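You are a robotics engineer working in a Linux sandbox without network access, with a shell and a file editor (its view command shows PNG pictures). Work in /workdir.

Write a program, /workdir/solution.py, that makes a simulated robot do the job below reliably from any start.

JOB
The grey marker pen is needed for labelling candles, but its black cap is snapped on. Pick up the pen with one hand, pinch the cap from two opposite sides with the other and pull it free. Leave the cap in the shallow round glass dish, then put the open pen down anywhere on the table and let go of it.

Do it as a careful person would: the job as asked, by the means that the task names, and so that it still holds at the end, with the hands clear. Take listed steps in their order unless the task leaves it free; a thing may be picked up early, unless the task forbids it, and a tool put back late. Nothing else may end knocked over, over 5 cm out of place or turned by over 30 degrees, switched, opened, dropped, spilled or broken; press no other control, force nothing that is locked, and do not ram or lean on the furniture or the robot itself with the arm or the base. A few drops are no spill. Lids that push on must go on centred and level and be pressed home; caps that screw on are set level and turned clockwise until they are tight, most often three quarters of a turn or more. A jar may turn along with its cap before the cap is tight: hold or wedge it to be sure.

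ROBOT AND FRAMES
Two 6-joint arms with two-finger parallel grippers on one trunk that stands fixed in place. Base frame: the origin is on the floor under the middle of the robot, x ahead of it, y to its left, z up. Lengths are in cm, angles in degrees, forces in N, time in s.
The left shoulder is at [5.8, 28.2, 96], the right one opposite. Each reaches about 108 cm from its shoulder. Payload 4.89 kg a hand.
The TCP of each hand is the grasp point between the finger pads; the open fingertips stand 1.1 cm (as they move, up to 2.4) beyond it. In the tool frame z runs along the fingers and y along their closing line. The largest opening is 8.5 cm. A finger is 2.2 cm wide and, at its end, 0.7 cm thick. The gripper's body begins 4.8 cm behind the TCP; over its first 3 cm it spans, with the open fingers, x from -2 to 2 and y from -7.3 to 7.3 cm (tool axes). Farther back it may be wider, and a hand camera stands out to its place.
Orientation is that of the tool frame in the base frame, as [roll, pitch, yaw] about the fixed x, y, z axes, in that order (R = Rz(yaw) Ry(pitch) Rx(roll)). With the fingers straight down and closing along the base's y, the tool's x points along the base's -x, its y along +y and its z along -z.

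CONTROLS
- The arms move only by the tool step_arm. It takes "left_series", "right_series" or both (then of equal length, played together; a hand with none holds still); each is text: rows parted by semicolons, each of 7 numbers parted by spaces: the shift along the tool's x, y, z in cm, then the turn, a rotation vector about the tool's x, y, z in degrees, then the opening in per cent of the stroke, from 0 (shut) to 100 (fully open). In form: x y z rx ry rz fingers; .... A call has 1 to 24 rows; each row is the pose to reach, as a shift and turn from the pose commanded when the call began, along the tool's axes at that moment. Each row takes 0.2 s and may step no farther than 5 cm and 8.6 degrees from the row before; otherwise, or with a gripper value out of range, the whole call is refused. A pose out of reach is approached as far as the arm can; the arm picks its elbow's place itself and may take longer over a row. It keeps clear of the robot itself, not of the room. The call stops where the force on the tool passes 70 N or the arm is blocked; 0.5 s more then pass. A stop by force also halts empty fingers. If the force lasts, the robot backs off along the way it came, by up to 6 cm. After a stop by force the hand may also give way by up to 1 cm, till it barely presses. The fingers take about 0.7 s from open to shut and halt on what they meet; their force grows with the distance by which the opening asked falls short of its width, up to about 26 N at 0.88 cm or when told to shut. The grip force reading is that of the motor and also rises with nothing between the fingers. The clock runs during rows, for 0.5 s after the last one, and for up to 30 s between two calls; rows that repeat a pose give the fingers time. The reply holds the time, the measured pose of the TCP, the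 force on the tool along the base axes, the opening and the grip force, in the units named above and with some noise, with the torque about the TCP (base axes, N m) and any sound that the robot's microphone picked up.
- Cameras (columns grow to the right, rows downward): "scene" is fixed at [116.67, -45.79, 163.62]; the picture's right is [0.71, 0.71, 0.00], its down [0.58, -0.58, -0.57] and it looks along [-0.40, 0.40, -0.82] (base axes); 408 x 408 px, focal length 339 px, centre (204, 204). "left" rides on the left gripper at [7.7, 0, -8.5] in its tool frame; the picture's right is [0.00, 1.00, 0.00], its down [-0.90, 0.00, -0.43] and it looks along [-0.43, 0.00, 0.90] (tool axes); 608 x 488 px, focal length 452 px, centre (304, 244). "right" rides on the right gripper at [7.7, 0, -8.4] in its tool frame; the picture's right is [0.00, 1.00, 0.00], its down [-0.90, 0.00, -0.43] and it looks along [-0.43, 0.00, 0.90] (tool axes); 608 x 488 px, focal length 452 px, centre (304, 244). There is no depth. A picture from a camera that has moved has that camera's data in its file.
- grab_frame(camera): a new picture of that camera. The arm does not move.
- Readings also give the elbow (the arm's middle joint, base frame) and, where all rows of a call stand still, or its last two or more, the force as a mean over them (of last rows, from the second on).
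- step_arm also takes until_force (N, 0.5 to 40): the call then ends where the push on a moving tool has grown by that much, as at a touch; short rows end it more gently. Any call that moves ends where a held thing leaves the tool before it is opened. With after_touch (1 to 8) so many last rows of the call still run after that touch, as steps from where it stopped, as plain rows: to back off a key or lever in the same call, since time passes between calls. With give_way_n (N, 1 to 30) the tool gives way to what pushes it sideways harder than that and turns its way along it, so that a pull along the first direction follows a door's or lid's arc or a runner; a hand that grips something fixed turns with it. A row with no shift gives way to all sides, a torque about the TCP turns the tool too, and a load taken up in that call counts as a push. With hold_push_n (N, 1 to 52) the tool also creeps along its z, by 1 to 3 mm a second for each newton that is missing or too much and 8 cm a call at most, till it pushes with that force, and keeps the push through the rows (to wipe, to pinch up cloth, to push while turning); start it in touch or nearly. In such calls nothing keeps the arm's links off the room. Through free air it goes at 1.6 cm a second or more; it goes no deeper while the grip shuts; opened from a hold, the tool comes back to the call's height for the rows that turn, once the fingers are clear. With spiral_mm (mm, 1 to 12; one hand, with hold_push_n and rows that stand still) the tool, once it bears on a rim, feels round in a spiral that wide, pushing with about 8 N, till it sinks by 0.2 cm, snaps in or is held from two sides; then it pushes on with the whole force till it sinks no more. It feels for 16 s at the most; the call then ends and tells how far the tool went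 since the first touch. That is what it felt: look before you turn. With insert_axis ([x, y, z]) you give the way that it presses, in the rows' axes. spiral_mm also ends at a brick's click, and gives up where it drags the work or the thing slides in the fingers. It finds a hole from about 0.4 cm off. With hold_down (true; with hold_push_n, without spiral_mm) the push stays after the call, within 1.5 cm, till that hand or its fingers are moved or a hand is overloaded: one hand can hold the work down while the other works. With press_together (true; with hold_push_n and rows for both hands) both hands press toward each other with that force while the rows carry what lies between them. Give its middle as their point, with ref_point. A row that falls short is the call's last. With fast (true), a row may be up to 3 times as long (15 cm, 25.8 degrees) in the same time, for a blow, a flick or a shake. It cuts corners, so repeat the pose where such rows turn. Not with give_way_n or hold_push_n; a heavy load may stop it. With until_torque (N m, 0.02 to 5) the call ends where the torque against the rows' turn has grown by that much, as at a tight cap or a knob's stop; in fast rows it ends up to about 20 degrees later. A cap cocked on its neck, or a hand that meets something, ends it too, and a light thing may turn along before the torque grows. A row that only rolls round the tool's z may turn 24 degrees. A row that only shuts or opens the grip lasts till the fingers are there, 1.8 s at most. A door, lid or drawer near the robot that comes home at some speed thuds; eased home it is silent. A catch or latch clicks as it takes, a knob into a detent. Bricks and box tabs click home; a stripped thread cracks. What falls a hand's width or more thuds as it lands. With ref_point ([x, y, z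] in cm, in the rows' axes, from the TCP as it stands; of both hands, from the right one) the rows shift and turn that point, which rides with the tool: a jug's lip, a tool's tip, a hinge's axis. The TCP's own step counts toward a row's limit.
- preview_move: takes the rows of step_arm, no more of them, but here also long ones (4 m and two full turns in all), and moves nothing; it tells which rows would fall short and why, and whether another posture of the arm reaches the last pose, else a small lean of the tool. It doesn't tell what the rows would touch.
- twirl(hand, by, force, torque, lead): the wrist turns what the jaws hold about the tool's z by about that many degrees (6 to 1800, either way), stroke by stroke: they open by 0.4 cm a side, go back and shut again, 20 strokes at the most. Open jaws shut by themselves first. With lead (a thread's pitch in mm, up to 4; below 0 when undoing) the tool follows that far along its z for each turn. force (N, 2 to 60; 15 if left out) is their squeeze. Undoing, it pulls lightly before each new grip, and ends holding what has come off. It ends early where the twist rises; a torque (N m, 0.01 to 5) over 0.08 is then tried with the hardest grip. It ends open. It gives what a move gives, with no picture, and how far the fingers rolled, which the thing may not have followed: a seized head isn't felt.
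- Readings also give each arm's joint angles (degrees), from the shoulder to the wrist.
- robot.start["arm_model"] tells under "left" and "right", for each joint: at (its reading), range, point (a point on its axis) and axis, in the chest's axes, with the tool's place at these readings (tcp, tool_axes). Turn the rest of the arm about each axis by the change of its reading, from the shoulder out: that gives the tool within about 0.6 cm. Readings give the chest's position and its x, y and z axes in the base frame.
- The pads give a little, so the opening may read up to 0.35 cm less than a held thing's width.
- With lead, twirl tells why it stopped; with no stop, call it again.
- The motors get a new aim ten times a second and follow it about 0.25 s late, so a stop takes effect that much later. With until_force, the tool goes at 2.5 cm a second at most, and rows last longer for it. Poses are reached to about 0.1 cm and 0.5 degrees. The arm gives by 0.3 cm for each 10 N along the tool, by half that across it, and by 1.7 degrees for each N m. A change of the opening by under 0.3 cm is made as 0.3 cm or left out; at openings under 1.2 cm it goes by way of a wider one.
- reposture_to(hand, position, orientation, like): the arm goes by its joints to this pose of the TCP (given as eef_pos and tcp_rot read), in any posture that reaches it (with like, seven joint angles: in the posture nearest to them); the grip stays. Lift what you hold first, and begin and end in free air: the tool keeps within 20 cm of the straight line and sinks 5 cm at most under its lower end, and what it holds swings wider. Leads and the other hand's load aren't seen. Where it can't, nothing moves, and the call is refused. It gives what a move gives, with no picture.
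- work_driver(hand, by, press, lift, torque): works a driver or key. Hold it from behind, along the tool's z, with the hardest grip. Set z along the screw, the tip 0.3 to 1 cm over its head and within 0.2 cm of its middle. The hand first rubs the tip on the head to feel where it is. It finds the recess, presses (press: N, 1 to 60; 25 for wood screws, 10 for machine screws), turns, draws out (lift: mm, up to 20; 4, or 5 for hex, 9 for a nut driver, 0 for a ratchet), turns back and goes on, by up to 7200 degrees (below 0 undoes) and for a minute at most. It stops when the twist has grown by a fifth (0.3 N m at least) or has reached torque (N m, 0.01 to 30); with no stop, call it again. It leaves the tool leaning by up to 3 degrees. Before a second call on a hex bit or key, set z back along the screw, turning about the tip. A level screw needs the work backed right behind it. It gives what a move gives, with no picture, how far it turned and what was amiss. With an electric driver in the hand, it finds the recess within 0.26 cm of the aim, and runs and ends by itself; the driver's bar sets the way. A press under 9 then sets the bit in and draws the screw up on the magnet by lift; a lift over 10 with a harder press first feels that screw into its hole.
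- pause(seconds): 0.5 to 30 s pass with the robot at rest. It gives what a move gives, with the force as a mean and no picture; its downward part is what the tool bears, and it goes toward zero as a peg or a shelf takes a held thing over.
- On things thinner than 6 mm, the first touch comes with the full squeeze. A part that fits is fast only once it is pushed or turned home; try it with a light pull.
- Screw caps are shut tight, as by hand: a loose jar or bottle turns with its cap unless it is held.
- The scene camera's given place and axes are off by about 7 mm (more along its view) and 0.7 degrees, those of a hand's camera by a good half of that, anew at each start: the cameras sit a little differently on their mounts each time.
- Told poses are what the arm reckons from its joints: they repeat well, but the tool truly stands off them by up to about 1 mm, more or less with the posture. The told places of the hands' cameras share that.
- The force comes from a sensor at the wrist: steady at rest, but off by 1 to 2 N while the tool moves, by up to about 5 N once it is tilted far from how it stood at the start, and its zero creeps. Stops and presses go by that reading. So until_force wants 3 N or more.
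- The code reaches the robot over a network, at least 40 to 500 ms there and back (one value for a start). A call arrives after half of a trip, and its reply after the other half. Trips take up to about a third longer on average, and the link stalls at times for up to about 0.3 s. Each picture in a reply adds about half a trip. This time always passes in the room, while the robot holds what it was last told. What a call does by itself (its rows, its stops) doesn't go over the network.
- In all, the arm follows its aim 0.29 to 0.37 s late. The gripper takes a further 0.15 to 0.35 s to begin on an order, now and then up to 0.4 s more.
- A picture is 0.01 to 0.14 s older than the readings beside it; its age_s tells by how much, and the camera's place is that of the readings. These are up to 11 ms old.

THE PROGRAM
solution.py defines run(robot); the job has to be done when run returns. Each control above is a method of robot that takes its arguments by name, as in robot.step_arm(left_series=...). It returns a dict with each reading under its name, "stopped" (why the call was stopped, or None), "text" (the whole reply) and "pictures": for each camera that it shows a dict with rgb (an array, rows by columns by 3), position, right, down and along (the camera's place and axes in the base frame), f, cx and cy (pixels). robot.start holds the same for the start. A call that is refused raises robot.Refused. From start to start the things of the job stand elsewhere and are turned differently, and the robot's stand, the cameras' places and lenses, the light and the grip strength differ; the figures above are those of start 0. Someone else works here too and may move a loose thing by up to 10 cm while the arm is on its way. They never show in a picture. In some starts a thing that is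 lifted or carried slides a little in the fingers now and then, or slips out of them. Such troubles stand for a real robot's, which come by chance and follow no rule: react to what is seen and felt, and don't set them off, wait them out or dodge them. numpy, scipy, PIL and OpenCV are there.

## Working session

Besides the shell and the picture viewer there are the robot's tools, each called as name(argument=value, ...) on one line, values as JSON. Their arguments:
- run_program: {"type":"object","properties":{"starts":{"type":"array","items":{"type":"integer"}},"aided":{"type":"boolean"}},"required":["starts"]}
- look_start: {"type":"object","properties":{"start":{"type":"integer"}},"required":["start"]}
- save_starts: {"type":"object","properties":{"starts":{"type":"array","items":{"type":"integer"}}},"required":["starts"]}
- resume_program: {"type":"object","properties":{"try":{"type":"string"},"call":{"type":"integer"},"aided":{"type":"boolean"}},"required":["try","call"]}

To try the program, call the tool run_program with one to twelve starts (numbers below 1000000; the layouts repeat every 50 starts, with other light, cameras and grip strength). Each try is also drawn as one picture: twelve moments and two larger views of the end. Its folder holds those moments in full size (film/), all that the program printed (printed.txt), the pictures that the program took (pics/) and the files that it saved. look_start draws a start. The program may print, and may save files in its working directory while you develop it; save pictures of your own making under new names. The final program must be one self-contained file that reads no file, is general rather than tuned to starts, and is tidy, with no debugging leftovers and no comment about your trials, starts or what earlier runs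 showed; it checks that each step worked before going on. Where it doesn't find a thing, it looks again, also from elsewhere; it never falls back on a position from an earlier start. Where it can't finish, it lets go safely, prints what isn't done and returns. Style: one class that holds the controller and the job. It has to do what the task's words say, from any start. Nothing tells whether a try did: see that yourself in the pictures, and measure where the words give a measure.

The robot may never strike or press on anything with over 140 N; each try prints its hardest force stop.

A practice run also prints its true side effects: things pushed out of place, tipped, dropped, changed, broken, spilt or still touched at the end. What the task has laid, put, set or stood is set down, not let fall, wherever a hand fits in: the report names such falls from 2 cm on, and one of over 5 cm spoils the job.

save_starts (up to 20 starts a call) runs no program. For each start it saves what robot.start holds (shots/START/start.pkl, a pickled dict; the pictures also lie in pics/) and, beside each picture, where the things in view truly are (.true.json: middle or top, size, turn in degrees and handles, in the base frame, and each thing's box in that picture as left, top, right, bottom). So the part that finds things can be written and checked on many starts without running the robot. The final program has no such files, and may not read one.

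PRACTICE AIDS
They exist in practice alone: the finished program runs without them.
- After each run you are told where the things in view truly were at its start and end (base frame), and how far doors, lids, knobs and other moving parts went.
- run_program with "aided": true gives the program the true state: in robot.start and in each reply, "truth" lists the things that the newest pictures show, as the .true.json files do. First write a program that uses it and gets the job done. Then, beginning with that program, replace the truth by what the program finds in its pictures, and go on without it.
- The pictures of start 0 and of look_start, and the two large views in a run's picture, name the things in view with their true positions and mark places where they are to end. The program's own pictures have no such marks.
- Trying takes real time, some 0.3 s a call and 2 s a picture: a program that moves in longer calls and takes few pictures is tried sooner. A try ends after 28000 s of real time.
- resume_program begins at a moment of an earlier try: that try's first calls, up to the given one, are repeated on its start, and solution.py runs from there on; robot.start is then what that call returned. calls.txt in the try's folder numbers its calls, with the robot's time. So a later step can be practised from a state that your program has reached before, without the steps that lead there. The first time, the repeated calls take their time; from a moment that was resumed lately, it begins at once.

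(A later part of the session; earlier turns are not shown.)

```bash
cd /workdir && cat dev/p2.py
```

```text
# ---------------------------------------------------------------------------------------------
# Pictures

def make_view(hand, picture, mount, shapes):
    """A picture with its camera's pose; its mask leaves out what the given balls hide."""
    rgb = np.asarray(picture["rgb"], np.uint8)
    axes = Rotation.from_matrix(np.column_stack([picture["right"], picture["down"], picture["along"]]))
    view = SimpleNamespace(hand=hand, told=(np.array(picture["position"]), axes.as_matrix()), f=picture["f"],
                           centre=np.array([picture["cx"], picture["cy"]]) - 0.5,
                           grey=cv2.cvtColor(rgb, cv2.COLOR_RGB2GRAY), mask=np.ones(rgb.shape[:2], np.uint8))
    remount(view, mount)
    for centres, radii, _ in shapes:
        depths = (centres - view.at) @ view.axes[:, 2]
        for pixel, radius, depth in zip(project(view, centres), radii, depths):
            if depth > radius + 2:
                cv2.circle(view.mask, tuple(int(p) for p in pixel), int(view.f * (radius + 0.15) / depth), 0, -1)
    log = np.log(cv2.GaussianBlur(rgb.astype(np.float32), (0, 0), 0.7) + 20)
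    view.light = log.mean(-1)
    view.level = np.percentile(view.light[::4, ::4], 75)
    view.tint = cv2.convertScaleAbs(2.5 * log - 2 * view.light[..., None], alpha=60)
    blue = log[..., 2] - (log[..., 0] + log[..., 1]) / 2
    view.blue = np.uint8(100 * np.clip((blue - np.median(blue[view.light >= view.level]) - 0.1) / 0.15, 0, 1))
    return view


def remount(view, mount):
    """Correct the told pose of the camera by the shift and turn of its mount."""
    at, axes = view.told
    view.at = at + axes @ mount[:3]
    view.axes = axes @ Rotation.from_rotvec(mount[3:], degrees=True).as_matrix()


def project(view, points):
    local = (points - view.at) @ view.axes
    return local[..., :2] / np.maximum(local[..., 2:], 1e-3) * view.f + view.centre


def rays(view, pixels):
    flat = (pixels - view.centre) / view.f
    return np.concatenate([flat, np.ones_like(flat[..., :1])], -1) @ view.axes.T


def at_height(view, pixels, z):
    ray = rays(view, pixels)
    return view.at + ray * ((z - view.at[2]) / np.minimum(ray[..., 2], -1e-3))[..., None]


def plane_to_picture(view, z):
    lens = np.array([[view.f, 0, view.centre[0]], [0, view.f, view.centre[1]], [0, 0, 1]])
    return lens @ view.axes.T @ np.array([[1, 0, -view.at[0]], [0, 1, -view.at[1]], [0, 0, z - view.at[2]]])


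def warp(image, homography, shape):
    return cv2.warpPerspective(image, homography, shape[::-1], flags=cv2.INTER_LINEAR | cv2.WARP_INVERSE_MAP)


def from_above(view, image, cells, z):
    """The image as it falls on a level lattice of cells at height z."""
    (x, y), step = cells[0, 0], cells[1, 0, 0] - cells[0, 0, 0]
    return warp(image, plane_to_picture(view, z) @ [[0, step, x], [step, 0, y], [0, 0, 1]], cells.shape[:2])


def sample(image, pixels):
    """The image's values at any array of pixel places; zero outside it."""
    flat = pixels.reshape(-1, 2).astype(np.float32)
    table = np.pad(flat, ((0, -len(flat) % 1024), (0, 0))).reshape(-1, 1024, 2)
    values = cv2.remap(image, table, None, cv2.INTER_LINEAR).reshape((-1,) + image.shape[2:])
    return values[:len(flat)].reshape(pixels.shape[:-1] + image.shape[2:])


def gradient(image):
    return np.stack([cv2.Sobel(image, cv2.CV_32F, 1, 0), cv2.Sobel(image, cv2.CV_32F, 0, 1)], -1) / 8


def showing(views, point, count):
    """Some of the views that show the point: near ones, from directions as different as may be."""
    def worth(view):
        sight = unit(point - view.at)
        return min((length(sight - unit(point - other.at)) for other in chosen), default=1) / length(point - view.at)

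    views, chosen = [view for view in views if sample(view.mask, project(view, point))], []
    for _ in range(min(count, len(views))):
        chosen.append(max(views, key=worth))
    return chosen


def mount_shift(views, turn):
    """The camera's shift on its mount, from where the edges of the open fingers show."""
    edges = np.median([gradient(np.log(view.grey + np.float32(12))) for view in views], 0).astype(np.float32)
    camera = SimpleNamespace(told=(CAMERA_AT, CAMERA_AXES), f=views[0].f, centre=views[0].centre)
    remount(camera, np.r_[0, 0, 0, turn])
    outline = np.array([[(-1.1, 4.26, 0.4), (-1.1, 4.26, -1.6), (0, -1, 0)],
                        [(0.5, 4.26, 1.1), (-0.5, 4.26, 1.1), (0, -1, 0)],
                        [(0.93, 4.35, 0.93), (0.93, 4.9, 0.93), (1, 0, 1)]])
    first, last, outward = np.concatenate([outline, outline * [1, -1, 1]]).transpose(1, 0, 2)
    points = np.linspace(first, last, 12, axis=1)
    normal = unit(project(camera, last) - project(camera, first))[:, ::-1] * [1, -1]
    normal *= np.sign(dot(normal, project(camera, first + 0.1 * outward) - project(camera, first)))[:, None]
    shift = np.zeros(3)
    for reach, step, blur in ((1.2, 0.08, 2.5), (0.12, 0.015, 1.0)):
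        trials = shift + lattice([-reach] * 3, [reach + step / 2] * 3, step).reshape(-1, 3)
        pixels = project(camera, points - (trials @ CAMERA_AXES.T)[:, None, None])
        rise = dot(sample(cv2.GaussianBlur(edges, (0, 0), blur), pixels), normal[:, None])
        shift = trials[np.sqrt(np.maximum(rise, 0)).mean((1, 2)).argmax()]
    return shift


def calibrate(views):
    """How both cameras sit on their mounts: turns from matched features, shifts from the fingers."""
    def miss(one, two, first, second):
        baseline, ray = two.at - one.at, rays(two, second)
        plane, other_plane = np.cross(baseline, rays(one, first)), np.cross(baseline, ray)
        scale = np.hypot(length(plane @ two.axes[:, :2]), length(other_plane @ one.axes[:, :2]))
        return dot(plane, ray) * one.f / scale

    def misses(turns):
        mounts["left"][3:], mounts["right"][3:] = turns[:3], turns[3:]
        for view in views:
            remount(view, mounts[view.hand])
        return np.concatenate([miss(*pair) for pair in pairs] + [turns])

    sift, features, pairs = cv2.SIFT_create(900, contrastThreshold=0.02), [], []
    for view in views:
        spots, looks = sift.detectAndCompute(view.grey, view.mask)
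        if len(spots) >= 8:
            features.append((view, np.array([spot.pt for spot in spots]) - 0.25, looks))
    for (one, spots, looks), (two, other_spots, other_looks) in itertools.combinations(features, 2):
        if 4 < length(one.at - two.at) < 40:
            nearest = cv2.BFMatcher().knnMatch(looks, other_looks, 2)
            matches = [a for a, b in nearest if a.distance < 0.7 * b.distance]
            first, second = spots[[m.queryIdx for m in matches]], other_spots[[m.trainIdx for m in matches]]
            near = np.abs(miss(one, two, first, second)) < 15
            if near.sum() >= 8:
                pairs.append((one, two, first[near], second[near]))
    mounts, turns = {hand: np.zeros(6) for hand in OTHER}, np.zeros(6)
    for scale in (1.5, 0.5, 0.4):
        for hand, mount in mounts.items():
            mount[:3] = mount_shift([view for view in views if view.hand == hand], mount[3:])
        turns = least_squares(misses, turns, loss="cauchy", f_scale=scale, max_nfev=12).x
        misses(turns)
    return mounts


def edge_points(view, views, scale=0.67, window=(7, 7)):
    """Where the view's edges lie in the room, by sweeping a level plane through its neighbours."""
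    def texture(of):
        grey = cv2.GaussianBlur(of.grey.astype(np.float32), (0, 0), 0.6)
        grey = np.log(cv2.resize(grey, None, fx=scale, fy=scale, interpolation=cv2.INTER_AREA) + 25)
        mask = cv2.resize(of.mask, grey.shape[::-1], interpolation=cv2.INTER_NEAREST)
        detail = grey - cv2.GaussianBlur(grey, (0, 0), 2.5)
        return grey, mask, mask * detail / np.sqrt(cv2.blur(detail ** 2, window) + 0.008 ** 2)

    grey, mask, own = texture(view)
    strength = length(gradient(grey))
    edge = (strength > np.maximum(0.016, 0.7 * cv2.dilate(strength, None))) & (cv2.erode(mask, np.ones((9, 9))) > 0)
    index = np.flatnonzero(edge)
    pixels = (np.argwhere(edge)[:, ::-1] + 0.5) / scale - 0.5
    neighbours = sorted(views, key=lambda other: length(other.at - view.at))[1:5]
    shrink = np.array([[scale, 0, scale / 2 - 0.5], [0, scale, scale / 2 - 0.5], [0, 0, 1]])
    heights = view.at[2] - 1 / np.linspace(1 / (view.at[2] - 40), 1 / max(view.at[2] - 106, 16), 90)
    match = np.empty((len(heights), len(neighbours), len(index)), np.float32)
    for n, other in enumerate(neighbours):
        pattern = texture(other)[2]
        for k, z in enumerate(heights):
            link = shrink @ plane_to_picture(other, z) @ np.linalg.inv(shrink @ plane_to_picture(view, z))
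            seen = warp(pattern, link, own.shape)
            power = cv2.blur(seen * seen, window).ravel()[index] + 0.1
            match[k, n] = cv2.blur(seen * own, window).ravel()[index] / np.sqrt(power)
    match = np.sort(match, 1)[:, -2:].mean(1) / np.sqrt(cv2.blur(own * own, window).ravel()[index] + 0.1)
    levels, level = np.arange(len(heights)), match[1:-1].argmax(0) + 1
    below, best, above = (match[level + k, np.arange(len(index))] for k in (-1, 0, 1))
    rival = np.where(np.abs(levels[:, None] - level) > 4, match, 0).max(0)
    sure = (best > 0.65) & (best > rival + 0.08) & (best > np.maximum(below, above))
    level = level + 0.5 * (below - above) / np.minimum(below - 2 * best + above, -1e-6)
    return at_height(view, pixels[sure], np.interp(level[sure], levels, heights))


def point_cloud(views):
    """The edge points on which at least three views agree."""
    clouds = [edge_points(view, views) for view in views]
    points = np.concatenate(clouds)
    votes = sum(cKDTree(cloud).query(points, distance_upper_bound=0.45)[0] < 1 for cloud in clouds)
    return points[(votes >= 3) & (points > MAP_LOW).all(1) & (points < MAP_HIGH).all(1)]


def peaks(scores, apart, count):
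    """The indices of the highest scores that lie some cells apart."""
    tops = np.argwhere((scores == ndimage.maximum_filter(scores, 2 * apart + 1)) & (scores > 0))
    return sorted(map(tuple, tops), key=lambda index: -scores[index])[:count]


def table_height(points):
    """The lowest height at which many of the points lie; the feet of things show a little above it."""
    counts, heights = np.histogram(points[:, 2], np.arange(MAP_LOW[2], MAP_HIGH[2], 0.2))
    counts = ndimage.gaussian_filter1d(counts, 1.5)
    return heights[min(index for index, in peaks(counts - counts.max() / 2, 2, 9))] - 0.25


def rim_scores(views, centres):
    """How clearly the views show the dish's rim, a thin dark ring, around each of these centres."""
    spokes, found, seen = heading(np.arange(0, 360, 6), 0), 0, 25
    for view in views:
        rings = [project(view, centres[:, None] + spokes * (DISH_RADII[1] + d)) for d in (-0.3, 0, 0.3)]
        inner, middle, outer = (sample(view.light, ring) for ring in rings)
        clear = sample(view.mask, rings[0]) * sample(view.mask, rings[2])
        found += (np.tanh(np.maximum(np.minimum(inner, outer) - middle, 0) / 0.07) * clear).sum(1)
        seen += clear.sum(1)
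    return found / seen


def find_rim(views, low, high, z, doubt):
    """The centre of the dish's rim, within a rectangle and at height z give or take `doubt`, and its score."""
    step = 0.15
    cells = lattice(low, high, step)

    def moved(image, offset):
        return cv2.warpAffine(image, np.c_[np.eye(2), offset[1::-1] / step], image.shape[::-1])

    maps = [(from_above(view, view.light, cells, z),
             from_above(view, cv2.erode(view.mask, np.ones((9, 9)), borderValue=0), cells, z)) for view in views]
    maps = [(light, mask) for light, mask in maps if mask.any()]
    votes = np.zeros(cells.shape[:2], np.float32)
    for spoke in heading(np.arange(0, 180, 9), 0):
        line, seen = np.zeros_like(votes), 0.5
        for light, mask in maps:
            dip = np.minimum(moved(light, 0.3 * spoke), moved(light, -0.3 * spoke)) - light
            line += np.tanh(np.maximum(dip, 0) / 0.07) * mask
            seen += mask
        line = np.minimum(cv2.dilate(line / seen, np.ones((2, 2))), 0.55)
        votes += moved(line, DISH_RADII[1] * spoke) + moved(line, -DISH_RADII[1] * spoke)
    fits = [(None, 0.0)]
    for index in peaks(votes, 12, 4):
        near = showing(views, np.r_[cells[index], z], 8) or views[:8]
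        fits.append(climb(lambda c: rim_scores(near, c), np.r_[cells[index], z], (0.15, 0.15, doubt), 6, 150))
    return max(fits, key=lambda fit: fit[1])


def pen_scores(views, middles, axes, span, blur):
    """How well the views show this part of the pen at each place of the cap's middle and each axis.

    The cap and the nib are dark; the barrel is light, has an outline and bears blue letters.
    """
    middles, axes = middles[:, None], axes[:, None]

    def along(first, last, count):
        return middles + axes * np.linspace(first, last, count)[:, None]

    found, seen = 0, 1.0
    for view in views:
        def read(image, points):
            pixels = project(view, points)
            return np.float32(sample(image, pixels)), sample(view.mask, pixels)

        def rise(image, points, offset):
            (outer, outer_clear), (inner, inner_clear) = read(image, points + offset), read(image, points - offset)
            return outer - inner, outer_clear * inner_clear

        def dark_border(points, offset):
            step, clear = rise(view.light, points, offset)
            return np.tanh(step / 0.6), clear

        def outline(points, offset):
            step, clear = rise(view.tint, points, offset)
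            runs = step.reshape(len(step), -1, 3, 3).mean(2)
            return np.repeat(np.tanh(length(runs) / 9), 3, 1), clear

        def end(t, outward, radius, bend):
            """Three points on the curved line where a part ends."""
            bulge = bend * radius * np.abs(slant) * lengthen * np.array([[0.87], [1], [0.87]])
            return along(t, t, 1) + side * radius * np.array([[-0.5], [0], [0.5]]) + axes * bulge, \
                outward * axes * gap * lengthen

        sight = unit(along(np.mean(span), 0, 1) - view.at)
        side, slant = unit(np.cross(axes, sight)), dot(axes, sight)[..., None]
        gap = np.maximum(blur, 1.3 * length(along(np.mean(span), 0, 1) - view.at)[..., None] / view.f)
        lengthen = 1 / np.sqrt(1.01 - slant ** 2)
        cues = []
        if span == BARREL:
            cues += [dark_border(along(-0.1, 0.7, 3) + s * side * 0.15, s * side * (gap + 0.1)) for s in (1, -1)]
            neck = along(NECK, NECK, 1) + axes * slant * lengthen * np.where(slant > 0, 0.17, 0.42)
            cues.append(dark_border(neck, axes * gap * lengthen))
        else:
            tip, mouth = span[0], span[0] + CAP[1] - CAP[0]
            cues += [dark_border(along(tip + 0.65, mouth - 0.15, 6) + s * side * PEN_RADIUS, s * side * gap)
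                     for s in (1, -1)]
            cues.append(dark_border(*end(tip, -1, 0.42, -1)))
            cues.append(dark_border(*end(mouth, 1, PEN_RADIUS, 1 if span == CAP else np.sign(slant))))
            tone, clear = read(view.light, along(tip + 0.65, mouth - 0.35, 6))
            cues.append((np.clip((view.level - 0.6 - tone) / 0.4, -1, 1), clear))
        if span != CAP:
            for first, last in ((2.2, 6.6), (7.0, 11.2)):
                cues += [outline(along(first, last, 9) + s * side * 0.52, s * side * gap * 0.8) for s in (1, -1)]
            cues.append(outline(*end(BARREL[1], 1, 0.38, 1)))
            tone, clear = read(view.light, along(2.2, 11.2, 12))
            cues.append((np.clip((tone - view.level + 0.9) / 0.4, -1, 1), clear))
            letters = along(3.1, 6.1, 8)
            blue = np.array([read(view.blue, letters + side * d)[0] for d in (-0.35, 0, 0.35, -0.65 - gap, 0.65 + gap)])
            cues.append((0.015 * (blue[:3].max(0) - blue[3:].max(0)), read(view.light, letters)[1]))
        found += sum((value * clear).mean(1) for value, clear in cues)
        seen += sum(0.7 * clear.mean(1) + 0.3 for _, clear in cues)
    return found / seen


def fit_pen(views, pen, span, spread, normal=UP, table=0.0):
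    """The pose near this one that fits the views best, and its score.

    It leans to an axis that is square to `normal`, and to lying on the table if it is near that.
    """
    def score(ends):
        middles, axes = ends[:, :3], unit(ends[:, 3:] - ends[:, :3])
        height = (middles + np.mean(span) * axes)[:, 2] - table - PEN_RADIUS
        doubt = 0.08 * np.tanh(np.abs(axes @ normal) / 0.15) + 0.2 * np.tanh(np.abs(height) / 0.4)
        return pen_scores(views, middles, axes, span, blur) - doubt

    ends = np.r_[pen[:3], pen[:3] + span[1] * heading(*pen[3:])]
    for blur, share in ((0.35, 1.0), (0.17, 0.45), (0.09, 0.2)):
        ends, _ = climb(score, ends, np.full(6, share * spread), 8)
    axis = unit(ends[3:] - ends[:3])
    return np.r_[ends[:3], yaw_dip(axis)], pen_scores(views, ends[None, :3], axis[None], span, 0.17)[0]


def best_shift(view, pen, span, across, reach, step):
    """The shift of a part, within reach along its axis and across it, that one view shows best."""
    axis = heading(*pen[3:])
    shifts = lattice(np.negative(reach), reach, step).reshape(-1, 2) @ [axis, across]
    scores = sum(pen_scores([view], pen[:3] + shifts, axis + 0 * shifts, span, blur * step) for blur in (2, 5))
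    return shifts[scores.argmax()]


def best_swing(views, pen, span, pivot, normal):
    """The pose that the views show best of a part that may have slid, and swung about a pivot."""
    turn, along, across = (lattice((-45, -8, -2), (45, 9, 3), 1).reshape(-1, 3) * (4, 0.35, 0.3)).T[..., None]
    axis = heading(*pen[3:])
    axes = Rotation.from_rotvec(turn * normal, degrees=True).apply(axis)
    middles = pivot + axes * (along + dot(pen[:3] - pivot, axis)) + across * np.cross(normal, axes)
    best = pen_scores(views, middles, axes, span, 0.35).argmax()
    return np.r_[middles[best], yaw_dip(axes[best])]


def dark_bars(views, cells, heights, size):
    """For each height and each cell, how much a dark bar of this size stands out there at its best yaw."""
    patch, kernels = lattice((-3, -3), (3.1, 3.1), 0.25), []
    for yaw in range(0, 180, 15):
        beyond = np.abs(patch @ heading([yaw, yaw + 90], 0)[:, :2].T) - np.divide(size, 2)
        inside, around = (beyond < 0).all(-1), (beyond < (1.3, 1)).all(-1) & (beyond > (0.6, 0.45)).any(-1)
        kernels.append(inside / inside.sum() - around / around.sum())
    darks = [np.clip((view.level - 0.45 - view.light) / 0.5, 0, 1).astype(np.float32) * view.mask for view in views]
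    scores = []
    for z in heights:
        count = np.sum([from_above(view, view.mask, cells, z) for view in views], 0)
        dark = sum(from_above(view, dark, cells, z) for view, dark in zip(views, darks)) / np.maximum(count, 2)
        scores.append(np.max([cv2.filter2D(dark.astype(np.float32), -1, kernel) for kernel in kernels], 0))
    return np.array(scores)


def find_part(views, low, high, table, span, bonus):
    """The pose and score of a part of the pen that lies within a rectangle, on the table or on a thing.

    Dark bars the size of the cap, or of the nib, tell where to try; `bonus` favours likely places.
    """
    size, middle, least = ((1.1, 0.3), 0.35, 0.08) if span == BARREL else ((3.2, 0.8), 0, 0.3)
    cells, heights, yaws, guesses = lattice(low, high, 0.25), table + HEIGHTS, np.arange(0, 360, 3), []
    bars = dark_bars(views, cells, heights, size)
    for index in peaks(bars.max(0) - least, 4, 100):
        spot = np.r_[cells[index], heights[bars[(..., *index)].argmax()]]
        near, pens = showing(views, spot, 8), np.c_[spot - middle * heading(yaws, 0), yaws, 0 * yaws]
        if len(near) >= 2:
            scores = pen_scores(near, pens[:, :3], heading(yaws, 0), span, 0.3) + bonus(pens, span)
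            guesses.append((scores.max(), near, pens[scores.argmax()]))
    guesses.sort(key=lambda guess: -guess[0])
    fits = [fit_pen(near, pen, span, 0.4, UP, table) for _, near, pen in guesses[:5]]
    fits = [(pen, score + bonus(pen[None], span)[0]) for pen, score in fits]
    return max(fits, key=lambda fit: fit[1], default=(None, 0.0))
```

```bash
cd /workdir && sed -n 1,430p dev/p3.py
```

```text
# ---------------------------------------------------------------------------------------------
# The controller and the job

class Uncapper:
    """Does the job with two arms. A step that fails raises RuntimeError, which says what is amiss."""

    def __init__(self, robot):
        self.robot, self.reading = robot, robot.start
        chest, models = np.array(robot.start["chest position"]), robot.start["arm_model"]
        self.arms = {hand: SimpleNamespace(side=side, base=chest + models[hand]["point"][0],
                                           limits=np.array(models[hand]["range"])[JOINTS])
                     for hand, side in (("left", -1), ("right", 1))}
        self.opening = dict.fromkeys(OTHER, STROKE)
        self.load = dict.fromkeys(OTHER)
        self.mounts = {hand: np.zeros(6) for hand in OTHER}
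        self.table = self.dish = self.points = self.distances = self.bare = self.inland = None
        self.lying, self.misses = {}, Counter()
        self.surveys, self.first_views, self.untouched = 0, [], True
        self.steps = [("the cap is not pulled off", self.uncap), ("the cap is not in the dish", self.deliver_cap),
                      ("the open pen is not put down", self.put_pen_down)]

    # Readings ----------------------------------------------------------------------------------

    def pose(self, hand):
        axes = Rotation.from_euler("xyz", self.reading[hand + "_tcp_rot"], degrees=True).as_matrix()
        return np.array(self.reading[hand + "_eef_pos"]), axes

    def joints(self, hand):
        return np.array(self.reading[hand + "_joint angles"])[JOINTS]

    def width(self, hand):
        return float(np.clip(self.reading[hand + "_gripper_width"], 0, STROKE))

    def shape(self, hand, load=None):
        return robot_shape(self.arms[hand], self.joints(hand), self.width(hand), load)

    def held_pose(self, hand):
        """The pose of the part in this hand: the cap's middle, yaw and dip."""
        (tcp, axes), load = self.pose(hand), self.load[hand]
        return np.r_[tcp + axes @ load.at, yaw_dip(axes @ load.axis)]

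    def hold(self, hand, pen, span, grip):
        """Note that this hand holds that part of the pen, which has the given pose."""
        self.load[hand] = as_load(pen, span, grip, *self.pose(hand))

    def note_fall(self, hand, span):
        """Note that this part of the hand's load now lies under where it was held."""
        x, y, _, yaw, _ = self.held_pose(hand)
        self.lying[span] = np.r_[x, y, self.table + PEN_RADIUS, yaw, 0]

    def note_parting(self):
        """Note that the pen, held by both hands, has come apart."""
        if all(load and load.span == PEN for load in self.load.values()):
            for load in self.load.values():
                load.span = CAP if load.grip.spot < CAP[1] else BARREL

    def holder(self, *spans):
        return next((hand for hand, load in self.load.items() if load and load.span in spans), None)

    def holds(self, hand, grip):
        """Whether the hand holds its load with about this grip."""
        now = self.load[hand] and self.load[hand].grip
        return bool(now) and abs(now.spot - grip.spot) < 1.5 and abs(now.lean - grip.lean) < 45

    def look(self, hand):
        picture = self.robot.grab_frame(camera=hand)["pictures"][hand]
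        return make_view(hand, picture, self.mounts[hand], [self.shape(each) for each in OTHER])

    # The room ----------------------------------------------------------------------------------

    def draw_map(self, pen):
        """Turn the edge points, less the dish and the pen, into three maps of distances.

        They tell how far the clutter is, how far the bare table goes on, and how far its edge is.
        """
        halo = np.where(self.points[:, 2] > pen[2] - 0.3, 3.0, 1.7)
        points = self.points[cKDTree(stretch(pen, PEN)).query(self.points)[0] > halo]
        in_dish = (length(points[:, :2] - self.dish[:2]) < DISH_RADII[1] + 0.8) & (points[:, 2] < self.table + 3)
        points[in_dish, 2] = self.table
        cells = ((points - MAP_LOW) / CELL).astype(int)
        size = ((MAP_HIGH - MAP_LOW) / CELL).astype(int)
        tops = np.zeros(size[:2])
        np.maximum.at(tops, tuple(cells[:, :2].T), points[:, 2])
        patches = ndimage.label(ndimage.binary_dilation(tops > 0), np.ones((3, 3)))[0]
        tops[np.bincount(patches.ravel())[patches] < 40] = 0
        vessels = ndimage.binary_fill_holes(ndimage.binary_closing(tops > self.table + 6, np.ones((5, 5))))
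        wicks = ndimage.distance_transform_edt(vessels, sampling=CELL) > 4.1
        wicks &= length(lattice(MAP_LOW[:2], MAP_HIGH[:2], CELL) - stretch(pen, PEN).mean(0)[:2]) > 5
        tops = np.maximum(tops, wicks * (self.table + WICK))
        solid = np.where(tops > self.table + 1, tops, 0)[..., None] > MAP_LOW[2] + CELL * (np.arange(size[2]) + 0.25)
        self.distances = ndimage.distance_transform_edt(~solid, sampling=CELL)
        top = cv2.fillConvexPoly(np.zeros(size[:2], np.uint8), cv2.convexHull(cv2.findNonZero(np.uint8(tops > 0))), 1)
        self.bare = ndimage.distance_transform_edt((top > 0) & (tops == 0), sampling=CELL)
        self.inland = ndimage.distance_transform_edt(top, sampling=CELL)

    @staticmethod
    def read_map(grid, points):
        cells = (points[..., :grid.ndim] - MAP_LOW[:grid.ndim]) / CELL - 0.5
        return ndimage.map_coordinates(grid, np.moveaxis(cells, -1, 0), order=1, mode="nearest")

    def floor(self, points):
        """The height of the table, or of the dish, under these points."""
        radius = length(points[..., :2] - self.dish[:2])
        return self.table + np.interp(radius, [*DISH_RADII, 4.8, 5.2], [*DISH_HEIGHTS, DISH_HEIGHTS[1], 0])

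    def novelty(self, pens, span):
        """A bonus for the match of a part: for lying where the table was bare, and not where a look-alike was."""
        if self.untouched:
            return np.zeros(len(pens))
        points = stretch(pens, span)
        bonus = 0.15 * ((self.read_map(self.bare, points) > 0.5) & (points[..., 2] < self.table + 1.4)).mean(-1)
        if span != PEN:
            views = showing(self.first_views, points.mean((0, 1)), 8)
            bonus -= np.maximum(pen_scores(views, pens[:, :3], heading(*pens[:, 3:].T), span, 0.25) - 0.3, 0)
        return bonus

    def hazard(self, points):
        """The cost of holding a part at these points: high up, over clutter or near the edge it is easily lost."""
        bare, inland = self.read_map(self.bare, points), self.read_map(self.inland, points)
        return 0.15 * (points[..., 2] - self.table) + 4 * np.exp(-bare / 3) + 14 * np.exp(-inland / 4)

    def bare_spot(self):
        """A roomy spot of the table, not far from the robot's middle."""
        cells = lattice(MAP_LOW[:2], MAP_HIGH[:2], CELL)
        worth = np.minimum(self.bare, 8) - 0.08 * cells[..., 0] - 0.08 * np.abs(cells[..., 1])
        return cells[np.unravel_index(worth.argmax(), worth.shape)]

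    # Planning ----------------------------------------------------------------------------------

    def crowding(self, hand, q, width, load, rival=None, landing=False, moving=False):
        """The cost of postures: it grows as the arm nears the room, the other arm or its limits.

        On landing, the fingertips and the load may come down on the table or the dish. On the move, the
        postures form paths: what may lie between two of them counts too, and a wide berth is wished.
        """
        arm = self.arms[hand]
        centres, radii, wishes = robot_shape(arm, q, width, load)
        unseen = (length(np.gradient(centres, axis=-3)) / 2) ** 2 if moving else np.zeros(1)
        others, other_radii, _ = rival or self.shape(OTHER[hand], self.load[OTHER[hand]])
        near, others = np.float32(centres), np.float32(np.swapaxes(others, -1, -2))
        squares = np.float32(dot(near, near) - unseen)[..., None] + (others ** 2).sum(-2, keepdims=True)
        gaps = (np.sqrt(np.maximum(squares - 2 * near @ others, 0)) - np.float32(other_radii)).min(-1) - radii - 0.6
        if self.distances is not None:
            clutter = np.sqrt(np.maximum(self.read_map(self.distances, centres) ** 2 - unseen, 0)) - radii
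            heights = centres[..., 2] - self.floor(centres) - radii + 2 * landing * (radii < 1)
            gaps = np.min([gaps, clutter, 1.5 * heights], 0)
        play = np.minimum(q - arm.limits[:, 0], arm.limits[:, 1] - q).min(-1)
        play = np.minimum(play, 55 - np.abs(q[..., 4] - 90))
        room = np.concatenate([gaps / wishes, (play[..., None] - 1)], -1)
        unease = np.exp(-np.maximum(room, 0))
        costs = (unease + 4 * unease ** 5).sum(-1) + 10 * moving * np.exp(-np.maximum(gaps.min(-1), 0) / 2.5)
        return costs + BLOCKED * ((room < 0).any(-1) + np.maximum(-room, 0).sum(-1))

    def pose_cost(self, hand, tcps, axes, width, load, **options):
        """The cost of going to some poses, which lie along the last but one axis of `tcps`."""
        q, slack = inverse(self.arms[hand], tcps, axes)
        costs = self.crowding(hand, q, width, load, **options) + np.exp(-np.maximum(slack, 0))
        costs += BLOCKED * (slack < 0.25) * (1.25 - slack) + BLOCKED * (np.abs(q[..., 5] - q[..., :1, 5]) > 150)
        return costs.max(-1) + 0.3 * costs.mean(-1) + length(q[..., 0, :] - self.joints(hand)) / 200

    def approach_cost(self, hand, tcp, axes, width, rival):
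        """The cost of closing in on a grip."""
        tcps = tcp[:, None] - axes[:, None, :, 2] * np.array([[0], [2], [STANDOFF]])
        return self.pose_cost(hand, tcps, axes[:, None], width, None, rival=rival, landing=True)

    def settle(self, tcp, axes, width, load):
        """The place straight below or above at which the fingertips or the load touch down."""
        balls = tool_shape(width, load)
        balls = balls[balls[:, 3] < 1]
        centres = tcp[..., None, :] + balls[:, :3] @ np.swapaxes(axes, -1, -2)
        return tcp - UP * (centres[..., 2] - self.floor(centres) - balls[:, 3]).min(-1)[..., None]

    def landing(self, hand, load, pen, roll):
        """The pose that sets the load down from this pose, and the cost of that."""
        tcp, axes = carry_pose(load, pen, roll)
        low = self.settle(tcp, axes, 2.0, load)
        tcps = low[:, None] + UP * np.array([[0], [2], [STANDOFF]])
        middle = low + axes @ (load.at + np.mean(load.span) * load.axis)
        fall = middle[:, 2] - self.floor(middle) - PEN_RADIUS
        cost = self.pose_cost(hand, tcps, axes[:, None], SNUG, load, landing=True)
        return low, axes, cost + 2 * fall + 25 * np.maximum(fall - 1.4, 0)

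    @staticmethod
    def cheapest(cost, starts, spread, what, most=BLOCKED):
        """The cheapest choice found from these starts, as arrays of one value each."""
        plans = [climb(lambda trials: -cost(*trials.T), start, spread, 22, 240) for start in starts]
        choice, score = max(plans, key=lambda plan: plan[1])
        if -score >= most:
            raise RuntimeError("there is no room or reach to " + what)
        return choice[:, None]

    def spilling(self, hand, axes):
        """The cost of pointing the pen down so steeply that a loose cap might slide off."""
        if self.holder(HUNG) != hand:
            return np.zeros(axes.shape[:-2])
        return BLOCKED * np.maximum(-yaw_dip(axes @ self.load[hand].axis)[1] - SAFE_SLOPE, 0)

    def plan_look(self, hand, pen, span, inward, distance):
        """Two poses from which the hand's camera has a free view of a stretch, one from either side."""
        others, radii, _ = self.shape(OTHER[hand])
        points, sides = stretch(pen, span)[::2], np.array([1, -1])
        offsets = others - points[:, None]
        aim = span[inward < 0] + inward * min(distance / 3, (span[1] - span[0]) / 2)

        def poses(tilt, fan, lean, back, yaw):
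            turn = np.stack([0 * yaw] * 3 + [yaw, 0 * yaw], -1)
            grip = Grip(aim, inward, lean[:, None], -back[:, None])
            return grip_pose((pen + turn)[:, None], grip, tilt[:, None] - fan[:, None] * sides)

        def cost(tilt, fan, lean, back, yaw):
            tcps, axes = poses(tilt, fan, lean, back, yaw)
            sights = (tcps + axes @ CAMERA_AT)[:, :, None] - points
            ahead = np.clip(np.einsum("nvpk,pbk->nvpb", unit(sights), offsets), 0, None)
            hidden = (dot(offsets, offsets) - ahead ** 2 < (radii + 0.3) ** 2).any(-1)
            lines = points[:, None] + sights[..., None, :] * np.linspace(0.15, 0.7, 8)[:, None]
            hidden |= self.read_map(self.distances, lines).min(-1) < 0.3
            awkward = (tilt / 40) ** 2 + ((fan - 30 + distance / 3) / 7) ** 2 + (yaw / 12) ** 2
            awkward += np.hypot(1, (lean - 35) / 8) + np.hypot(1, (back - distance) / 2)
            total = self.pose_cost(hand, tcps, axes, OPEN, self.load[hand]) + self.spilling(hand, axes).max(-1)
            return total + 10 * hidden.mean((1, 2)) + awkward

        starts = [(0, 25, 35, distance, 0), (0, 20, 75, 25, 0)]
        tcps, axes = poses(*self.cheapest(cost, starts, (30, 5, 12, 4, 8), "look closely"))
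        return zip(tcps[0], axes[0])

    def plan_grip(self, hand, pen, wish, rival, lying):
        """A grip on a lying or a held part, its pose and its cost. Only the former may differ from the wish."""
        width, freedom = (SNUG, 1.0) if lying else (OPEN, 0.1)

        def choice(tilt, spot, lean, depth):
            grip = Grip(wish.spot + spot, wish.inward, wish.lean + lean, wish.depth + depth)
            tcp, axes = grip_pose(pen, grip, tilt)
            lowest = np.maximum(self.settle(tcp, axes, 1.0, None), self.settle(tcp, axes, width, None))
            upward = -grip_pose(pen, grip._replace(lean=0), tilt)[1][..., 2]
            lift = np.maximum(lowest[..., 2] - tcp[..., 2], 0) / np.maximum(upward[..., 2], 0.3)
            return grip, tcp + (lift - np.minimum(lift, 0.35))[..., None] * upward, axes, lift

        def cost(tilt, spot, lean, depth):
            grip, tcp, axes, lift = choice(tilt, spot, lean, depth)
            overlap = grip.depth * np.cos(np.radians(grip.lean)) + np.abs(np.sin(np.radians(grip.lean))) - lift
            change = (spot / 0.35) ** 2 + (lean / 15) ** 2 + (depth / 0.25) ** 2
            total = self.approach_cost(hand, tcp, axes, width, rival) + (tilt / 40) ** 2 + change / freedom ** 2
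            return total + 10 * np.exp(-np.maximum(overlap, 0) / 0.2) + BLOCKED * (overlap < 0) * (1 - overlap)

        spread = (25, freedom / 3, 15 * freedom, freedom / 4)
        best = self.cheapest(cost, [(0, 0, 0, 0)], spread, "take hold")
        return *choice(*best[:, 0])[:3], cost(*best)[0]

    def plan_handover(self, giver, grip):
        """The pose in which one hand holds the pen low over bare table for the other's grip."""
        taker, load = OTHER[giver], self.load[giver]

        def cost(x, y, z, yaw, dip, roll, tilt):
            pen = np.stack([x, y, z, yaw, dip], -1)
            (tcp, axes), (other_tcp, other_axes) = carry_pose(load, pen, roll), grip_pose(pen, grip, tilt)
            q = inverse(self.arms[giver], tcp, axes)[0][:, None]
            other_q = inverse(self.arms[taker], other_tcp, other_axes)[0][:, None]
            rival = robot_shape(self.arms[giver], q, 1.0, None)
            tcps = tcp[:, None] - axes[:, None, :, 2] * np.array([[0], [STANDOFF]])
            total = self.pose_cost(giver, tcps, axes[:, None], OPEN, load,
                                   rival=robot_shape(self.arms[taker], other_q, OPEN, None))
            tcps = other_tcp[:, None] + np.stack([0 * tcp, -STANDOFF * other_axes[..., 2],
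                                                  -PULL * grip.inward * heading(yaw, dip)], 1)
            total += self.pose_cost(taker, tcps, other_axes[:, None], OPEN, None, rival=rival)
            total += self.hazard(stretch(pen, (PEN[0] - PULL, PEN[1]))).mean(-1)
            return total + (tilt / 20) ** 2 + (dip / 10) ** 2 + BLOCKED * (np.abs(dip) > 15)

        starts = [(*self.bare_spot(), self.table + 12, yaw, 0, 0, 0) for yaw in (-135, -45, 45, 135)]
        choice = self.cheapest(cost, starts, (6, 8, 6, 30, 5, 30, 15), "pass the pen")[:, 0]
        return carry_pose(load, choice[:5], choice[5])

    def plan_laying(self, hand):
        """The pose that lays the hand's load on bare table, as flat as its grip allows."""
        load, now = self.load[hand], self.held_pose(hand)

        def pen(x, y, yaw, dip):
            return np.stack([x, y, self.table + 0 * x, yaw, dip], -1)

        def cost(x, y, yaw, dip, roll):
            bare = self.read_map(self.bare, stretch(pen(x, y, yaw, dip), load.span)).min(-1)
            total = self.landing(hand, load, pen(x, y, yaw, dip), roll)[2] + 0.2 * np.abs(dip)
            return total + 10 * np.exp(-bare / 3) + BLOCKED * (bare < 1) + 10 * np.tanh(roll / 30) ** 2

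        starts = [(*self.bare_spot(), now[3] + turn, 0, 0) for turn in (-60, 60, 180)]
        x, y, yaw, dip, roll = self.cheapest(cost, starts, (6, 8, 40, 10, 20), "lay " + NAMES[load.span] + " down")
        tcp, axes, _ = self.landing(hand, load, pen(x, y, yaw, dip), roll)
        return tcp[0], axes[0]

    def plan_placing(self, hand, load, most):
        """The poses above the dish and in it with which the held cap is set down."""
        def cap(x, y, yaw, dip):
            return np.stack([x, y, self.table + 0 * x, yaw, dip], -1)

        def cost(x, y, yaw, dip, roll):
            toppling = heading(yaw, 0) * (CAP[1] * np.sign(dip) * (np.cos(np.radians(dip)) - 1))[:, None]
            out = length((stretch(cap(x, y, yaw, 0 * dip), CAP) + toppling[:, None] - self.dish)[..., :2]).max(-1)
            return self.landing(hand, load, cap(x, y, yaw, dip), roll)[2] + (out - CAP[1]) ** 2 + BLOCKED * (out > 3.4)

        bearing = yaw_dip(self.dish - self.arms[hand].base)[0]
        starts = [(*self.dish[:2], bearing + turn, 15, -0.7 * turn) for turn in (-40, -15, 15, 40)]
        x, y, yaw, dip, roll = self.cheapest(cost, starts, (0.7, 0.7, 12, 12, 15), "set the cap in the dish", most)
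        tcp, axes, _ = self.landing(hand, load, cap(x, y, yaw, dip), roll)
        return [(tcp[0] + STANDOFF * UP, axes[0]), (tcp[0], axes[0])]

    def plan_tipping(self, hand):
        """Poses that bring the loose cap low over the dish and tip the pen till the cap slides off."""
        load = self.load[hand]

        def poses(x, y, yaw, roll, low, slope, steep, back):
            zero = 0 * x
            heights = np.stack([low + 5, low, zero + 1, zero + 1.1, zero + 1.2], -1)
            slopes = np.stack([zero + SAFE_SLOPE - 2, zero + SAFE_SLOPE + 3, slope, (slope + steep) / 2, steep], -1)
            yaw = yaw[..., None] + 0 * slopes
            tips = np.stack(np.broadcast_arrays(x[..., None], y[..., None], self.table + 0.4 + heights), -1)
            tips -= heading(yaw, 0) * (back[..., None] * [0, 0, 0, 0.4, 1])[..., None]
            pens = np.concatenate([tips + heading(yaw, slopes) * load.span[0], np.stack([yaw + 180, -slopes], -1)], -1)
            return carry_pose(load, pens, roll[..., None])

        def cost(x, y, yaw, roll, low, slope, steep, back):
            landing = np.stack([x, y], -1) - heading(yaw, 0)[:, :2] * (0.8 + 0.4 * back[:, None])
            out = length(landing - self.dish[:2])
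            total = self.pose_cost(hand, *poses(x, y, yaw, roll, low, slope, steep, back), 1.0, load, landing=True)
            total += 1.5 * out ** 2 + back ** 2 + (roll / 15) ** 2 + low / 2
            total += np.exp((slope - 30) / 2.5) + ((steep - 44) / 3) ** 2
            return total + BLOCKED * ((out > 3.2) | (slope < SAFE_SLOPE + 4) | (steep < 35) | (low < 1.2))

        bearing = yaw_dip(self.dish - self.arms[hand].base)[0]
        starts = [(*self.dish[:2], bearing + turn, 0, 4, 29, 42, 0) for turn in (-20, 0, 20)]
        tcps, axes = poses(*self.cheapest(cost, starts, (1, 1, 10, 10, 2, 3, 3, 0.7), "tip the cap into the dish"))
        return list(zip(tcps[0], axes[0]))

    def plan_path(self, hand, goal):
        """Joint angles along a curve to the goal that keeps clear of everything."""
        start, load = self.joints(hand), self.load[hand]
        width = max(self.width(hand), self.opening[hand])

        def curve(bends, count):
            t = (1 - np.cos(np.linspace(0, np.pi, count)))[:, None] / 2
            bends = bends[..., None, :]
            return start + t * (goal - start) + 3 * t * (1 - t) * ((1 - t) * bends[..., :6] + t * bends[..., 6:])

        def cost(*bends):
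            q = curve(np.stack(bends, -1), 26)
            tcps, axes, _ = forward(self.arms[hand], q)
            costs = self.crowding(hand, q, width, load, moving=True) + self.spilling(hand, axes)
            strides = length(np.gradient(tcps, axis=1)) + 0.1 * length(np.gradient(q, axis=1))
            covered = np.cumsum(strides, 1)
            blocked = ((costs >= BLOCKED) & (covered > 1.5) & (covered < covered[:, -1:] - 1.5)).any(1)
            if load:
                costs += 0.4 * self.hazard(tcps + axes @ load.at)
            return dot(costs + 0.5, strides) / 30 + BLOCKED * blocked

        bends = np.zeros(12)
        if load or self.crowding(hand, curve(bends, 26), width, load, moving=True).max() > 2.5:
            bends = self.cheapest(cost, [bends], [8, 12, 12, 12, 10, 10] * 2, "move the %s arm" % hand)[:, 0]
        return curve(bends, 400)

    # Moving ------------------------------------------------------------------------------------

    def send(self, hand, tcps, axes, **options):
        """One call of step_arm through these poses."""
        tcp, frame = self.pose(hand)
        turns = Rotation.from_matrix(frame.T @ axes).as_rotvec(degrees=True)
        rows = np.c_[(tcps - tcp) @ frame, turns, np.full(len(tcps), 100 * self.opening[hand] / STROKE)]
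        series = "; ".join(" ".join("%.3f" % value for value in row) for row in rows)
        self.reading = self.robot.step_arm(**{hand + "_series": series}, **options)
        self.check_loads()

    def check_loads(self):
        """Follow what becomes of the loads: the cap pops off, fingers shut on nothing, a loose cap lands."""
        if "pop" in self.reading["text"]:
            self.note_parting()
        for hand, load in self.load.items():
            slipped = load and self.width(hand) < 0.45
            if load and load.span == HUNG and (slipped or "thud" in self.reading["text"]):
                self.note_fall(hand, CAP)
                load.span = BARREL
                if not slipped:
                    raise RuntimeError("the cap has fallen off the nib")
            if slipped:
                self.note_fall(hand, load.span)
                self.load[hand] = None
                raise RuntimeError("%s has slipped from the %s hand" % (NAMES[load.span], hand))

    def follow(self, hand, tcps, axes, step, **options):
        """Play a finely sampled path, easing in and out; gives whether an awaited touch ended it."""
        turns = np.degrees(Rotation.from_matrix(axes[1:] @ np.swapaxes(axes[:-1], 1, 2)).magnitude())
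        effort = np.r_[0, np.cumsum(np.maximum(length(np.diff(tcps, axis=0)) / step, turns / 6.5) + 1e-9)]
        calls = int(effort[-1] / 19) + 1
        share = effort[-1] / calls
        paces = np.r_[0.4, np.ones(int(share)), 0.45, 0.15]
        for call in range(calls):
            rows = np.searchsorted(effort, share * (call + np.cumsum(paces) / paces.sum()) - 1e-6)
            self.send(hand, tcps[rows], axes[rows], **options)
            stopped, leant = self.reading["stopped"], "leant on" in self.reading["text"]
            if stopped and options and not leant:
                return True
            misses = length(tcps - self.pose(hand)[0])
            if stopped or leant or misses[rows[-1]] > 1.5:
                rows = np.searchsorted(effort, effort[misses.argmin()] - np.arange(0.5, 3, 0.5))
                self.send(hand, tcps[rows], axes[rows])
                raise RuntimeError("the %s arm was held up" % hand)
        return False

    def straight(self, hand, tcp, axes=None, step=2.0, **options):
        start, frame = self.pose(hand)
        turn = np.zeros(3) if axes is None else Rotation.from_matrix(frame.T @ axes).as_rotvec()
        t = np.linspace(0, 1, 200)[:, None]
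        frames = frame @ Rotation.from_rotvec(t * turn).as_matrix()
        return self.follow(hand, start + t * (tcp - start), frames, step, **options)

    def shift(self, hand, offset, step=2.0):
        self.straight(hand, self.pose(hand)[0] + offset, None, step)

    def swing(self, hand, q):
        """Move through free air to these joint angles."""
        tcps, axes, _ = forward(self.arms[hand], self.plan_path(hand, q))
        self.follow(hand, tcps, axes, 1.6 if self.holder(HUNG) == hand else 3.5)

    def travel(self, hand, tcp, axes):
        self.swing(hand, inverse(self.arms[hand], tcp, axes)[0])

    def make_way(self, hand, rival=None):
        """An empty hand goes to rest; a loaded one waits low over the table, well clear of this shape."""
        def cost(*q):
            q = np.stack(q, -1)
            tcp, axes, _ = forward(self.arms[hand], q)
            total = self.crowding(hand, q, OPEN, load) + self.spilling(hand, axes) + self.hazard(tcp + axes @ load.at)
```

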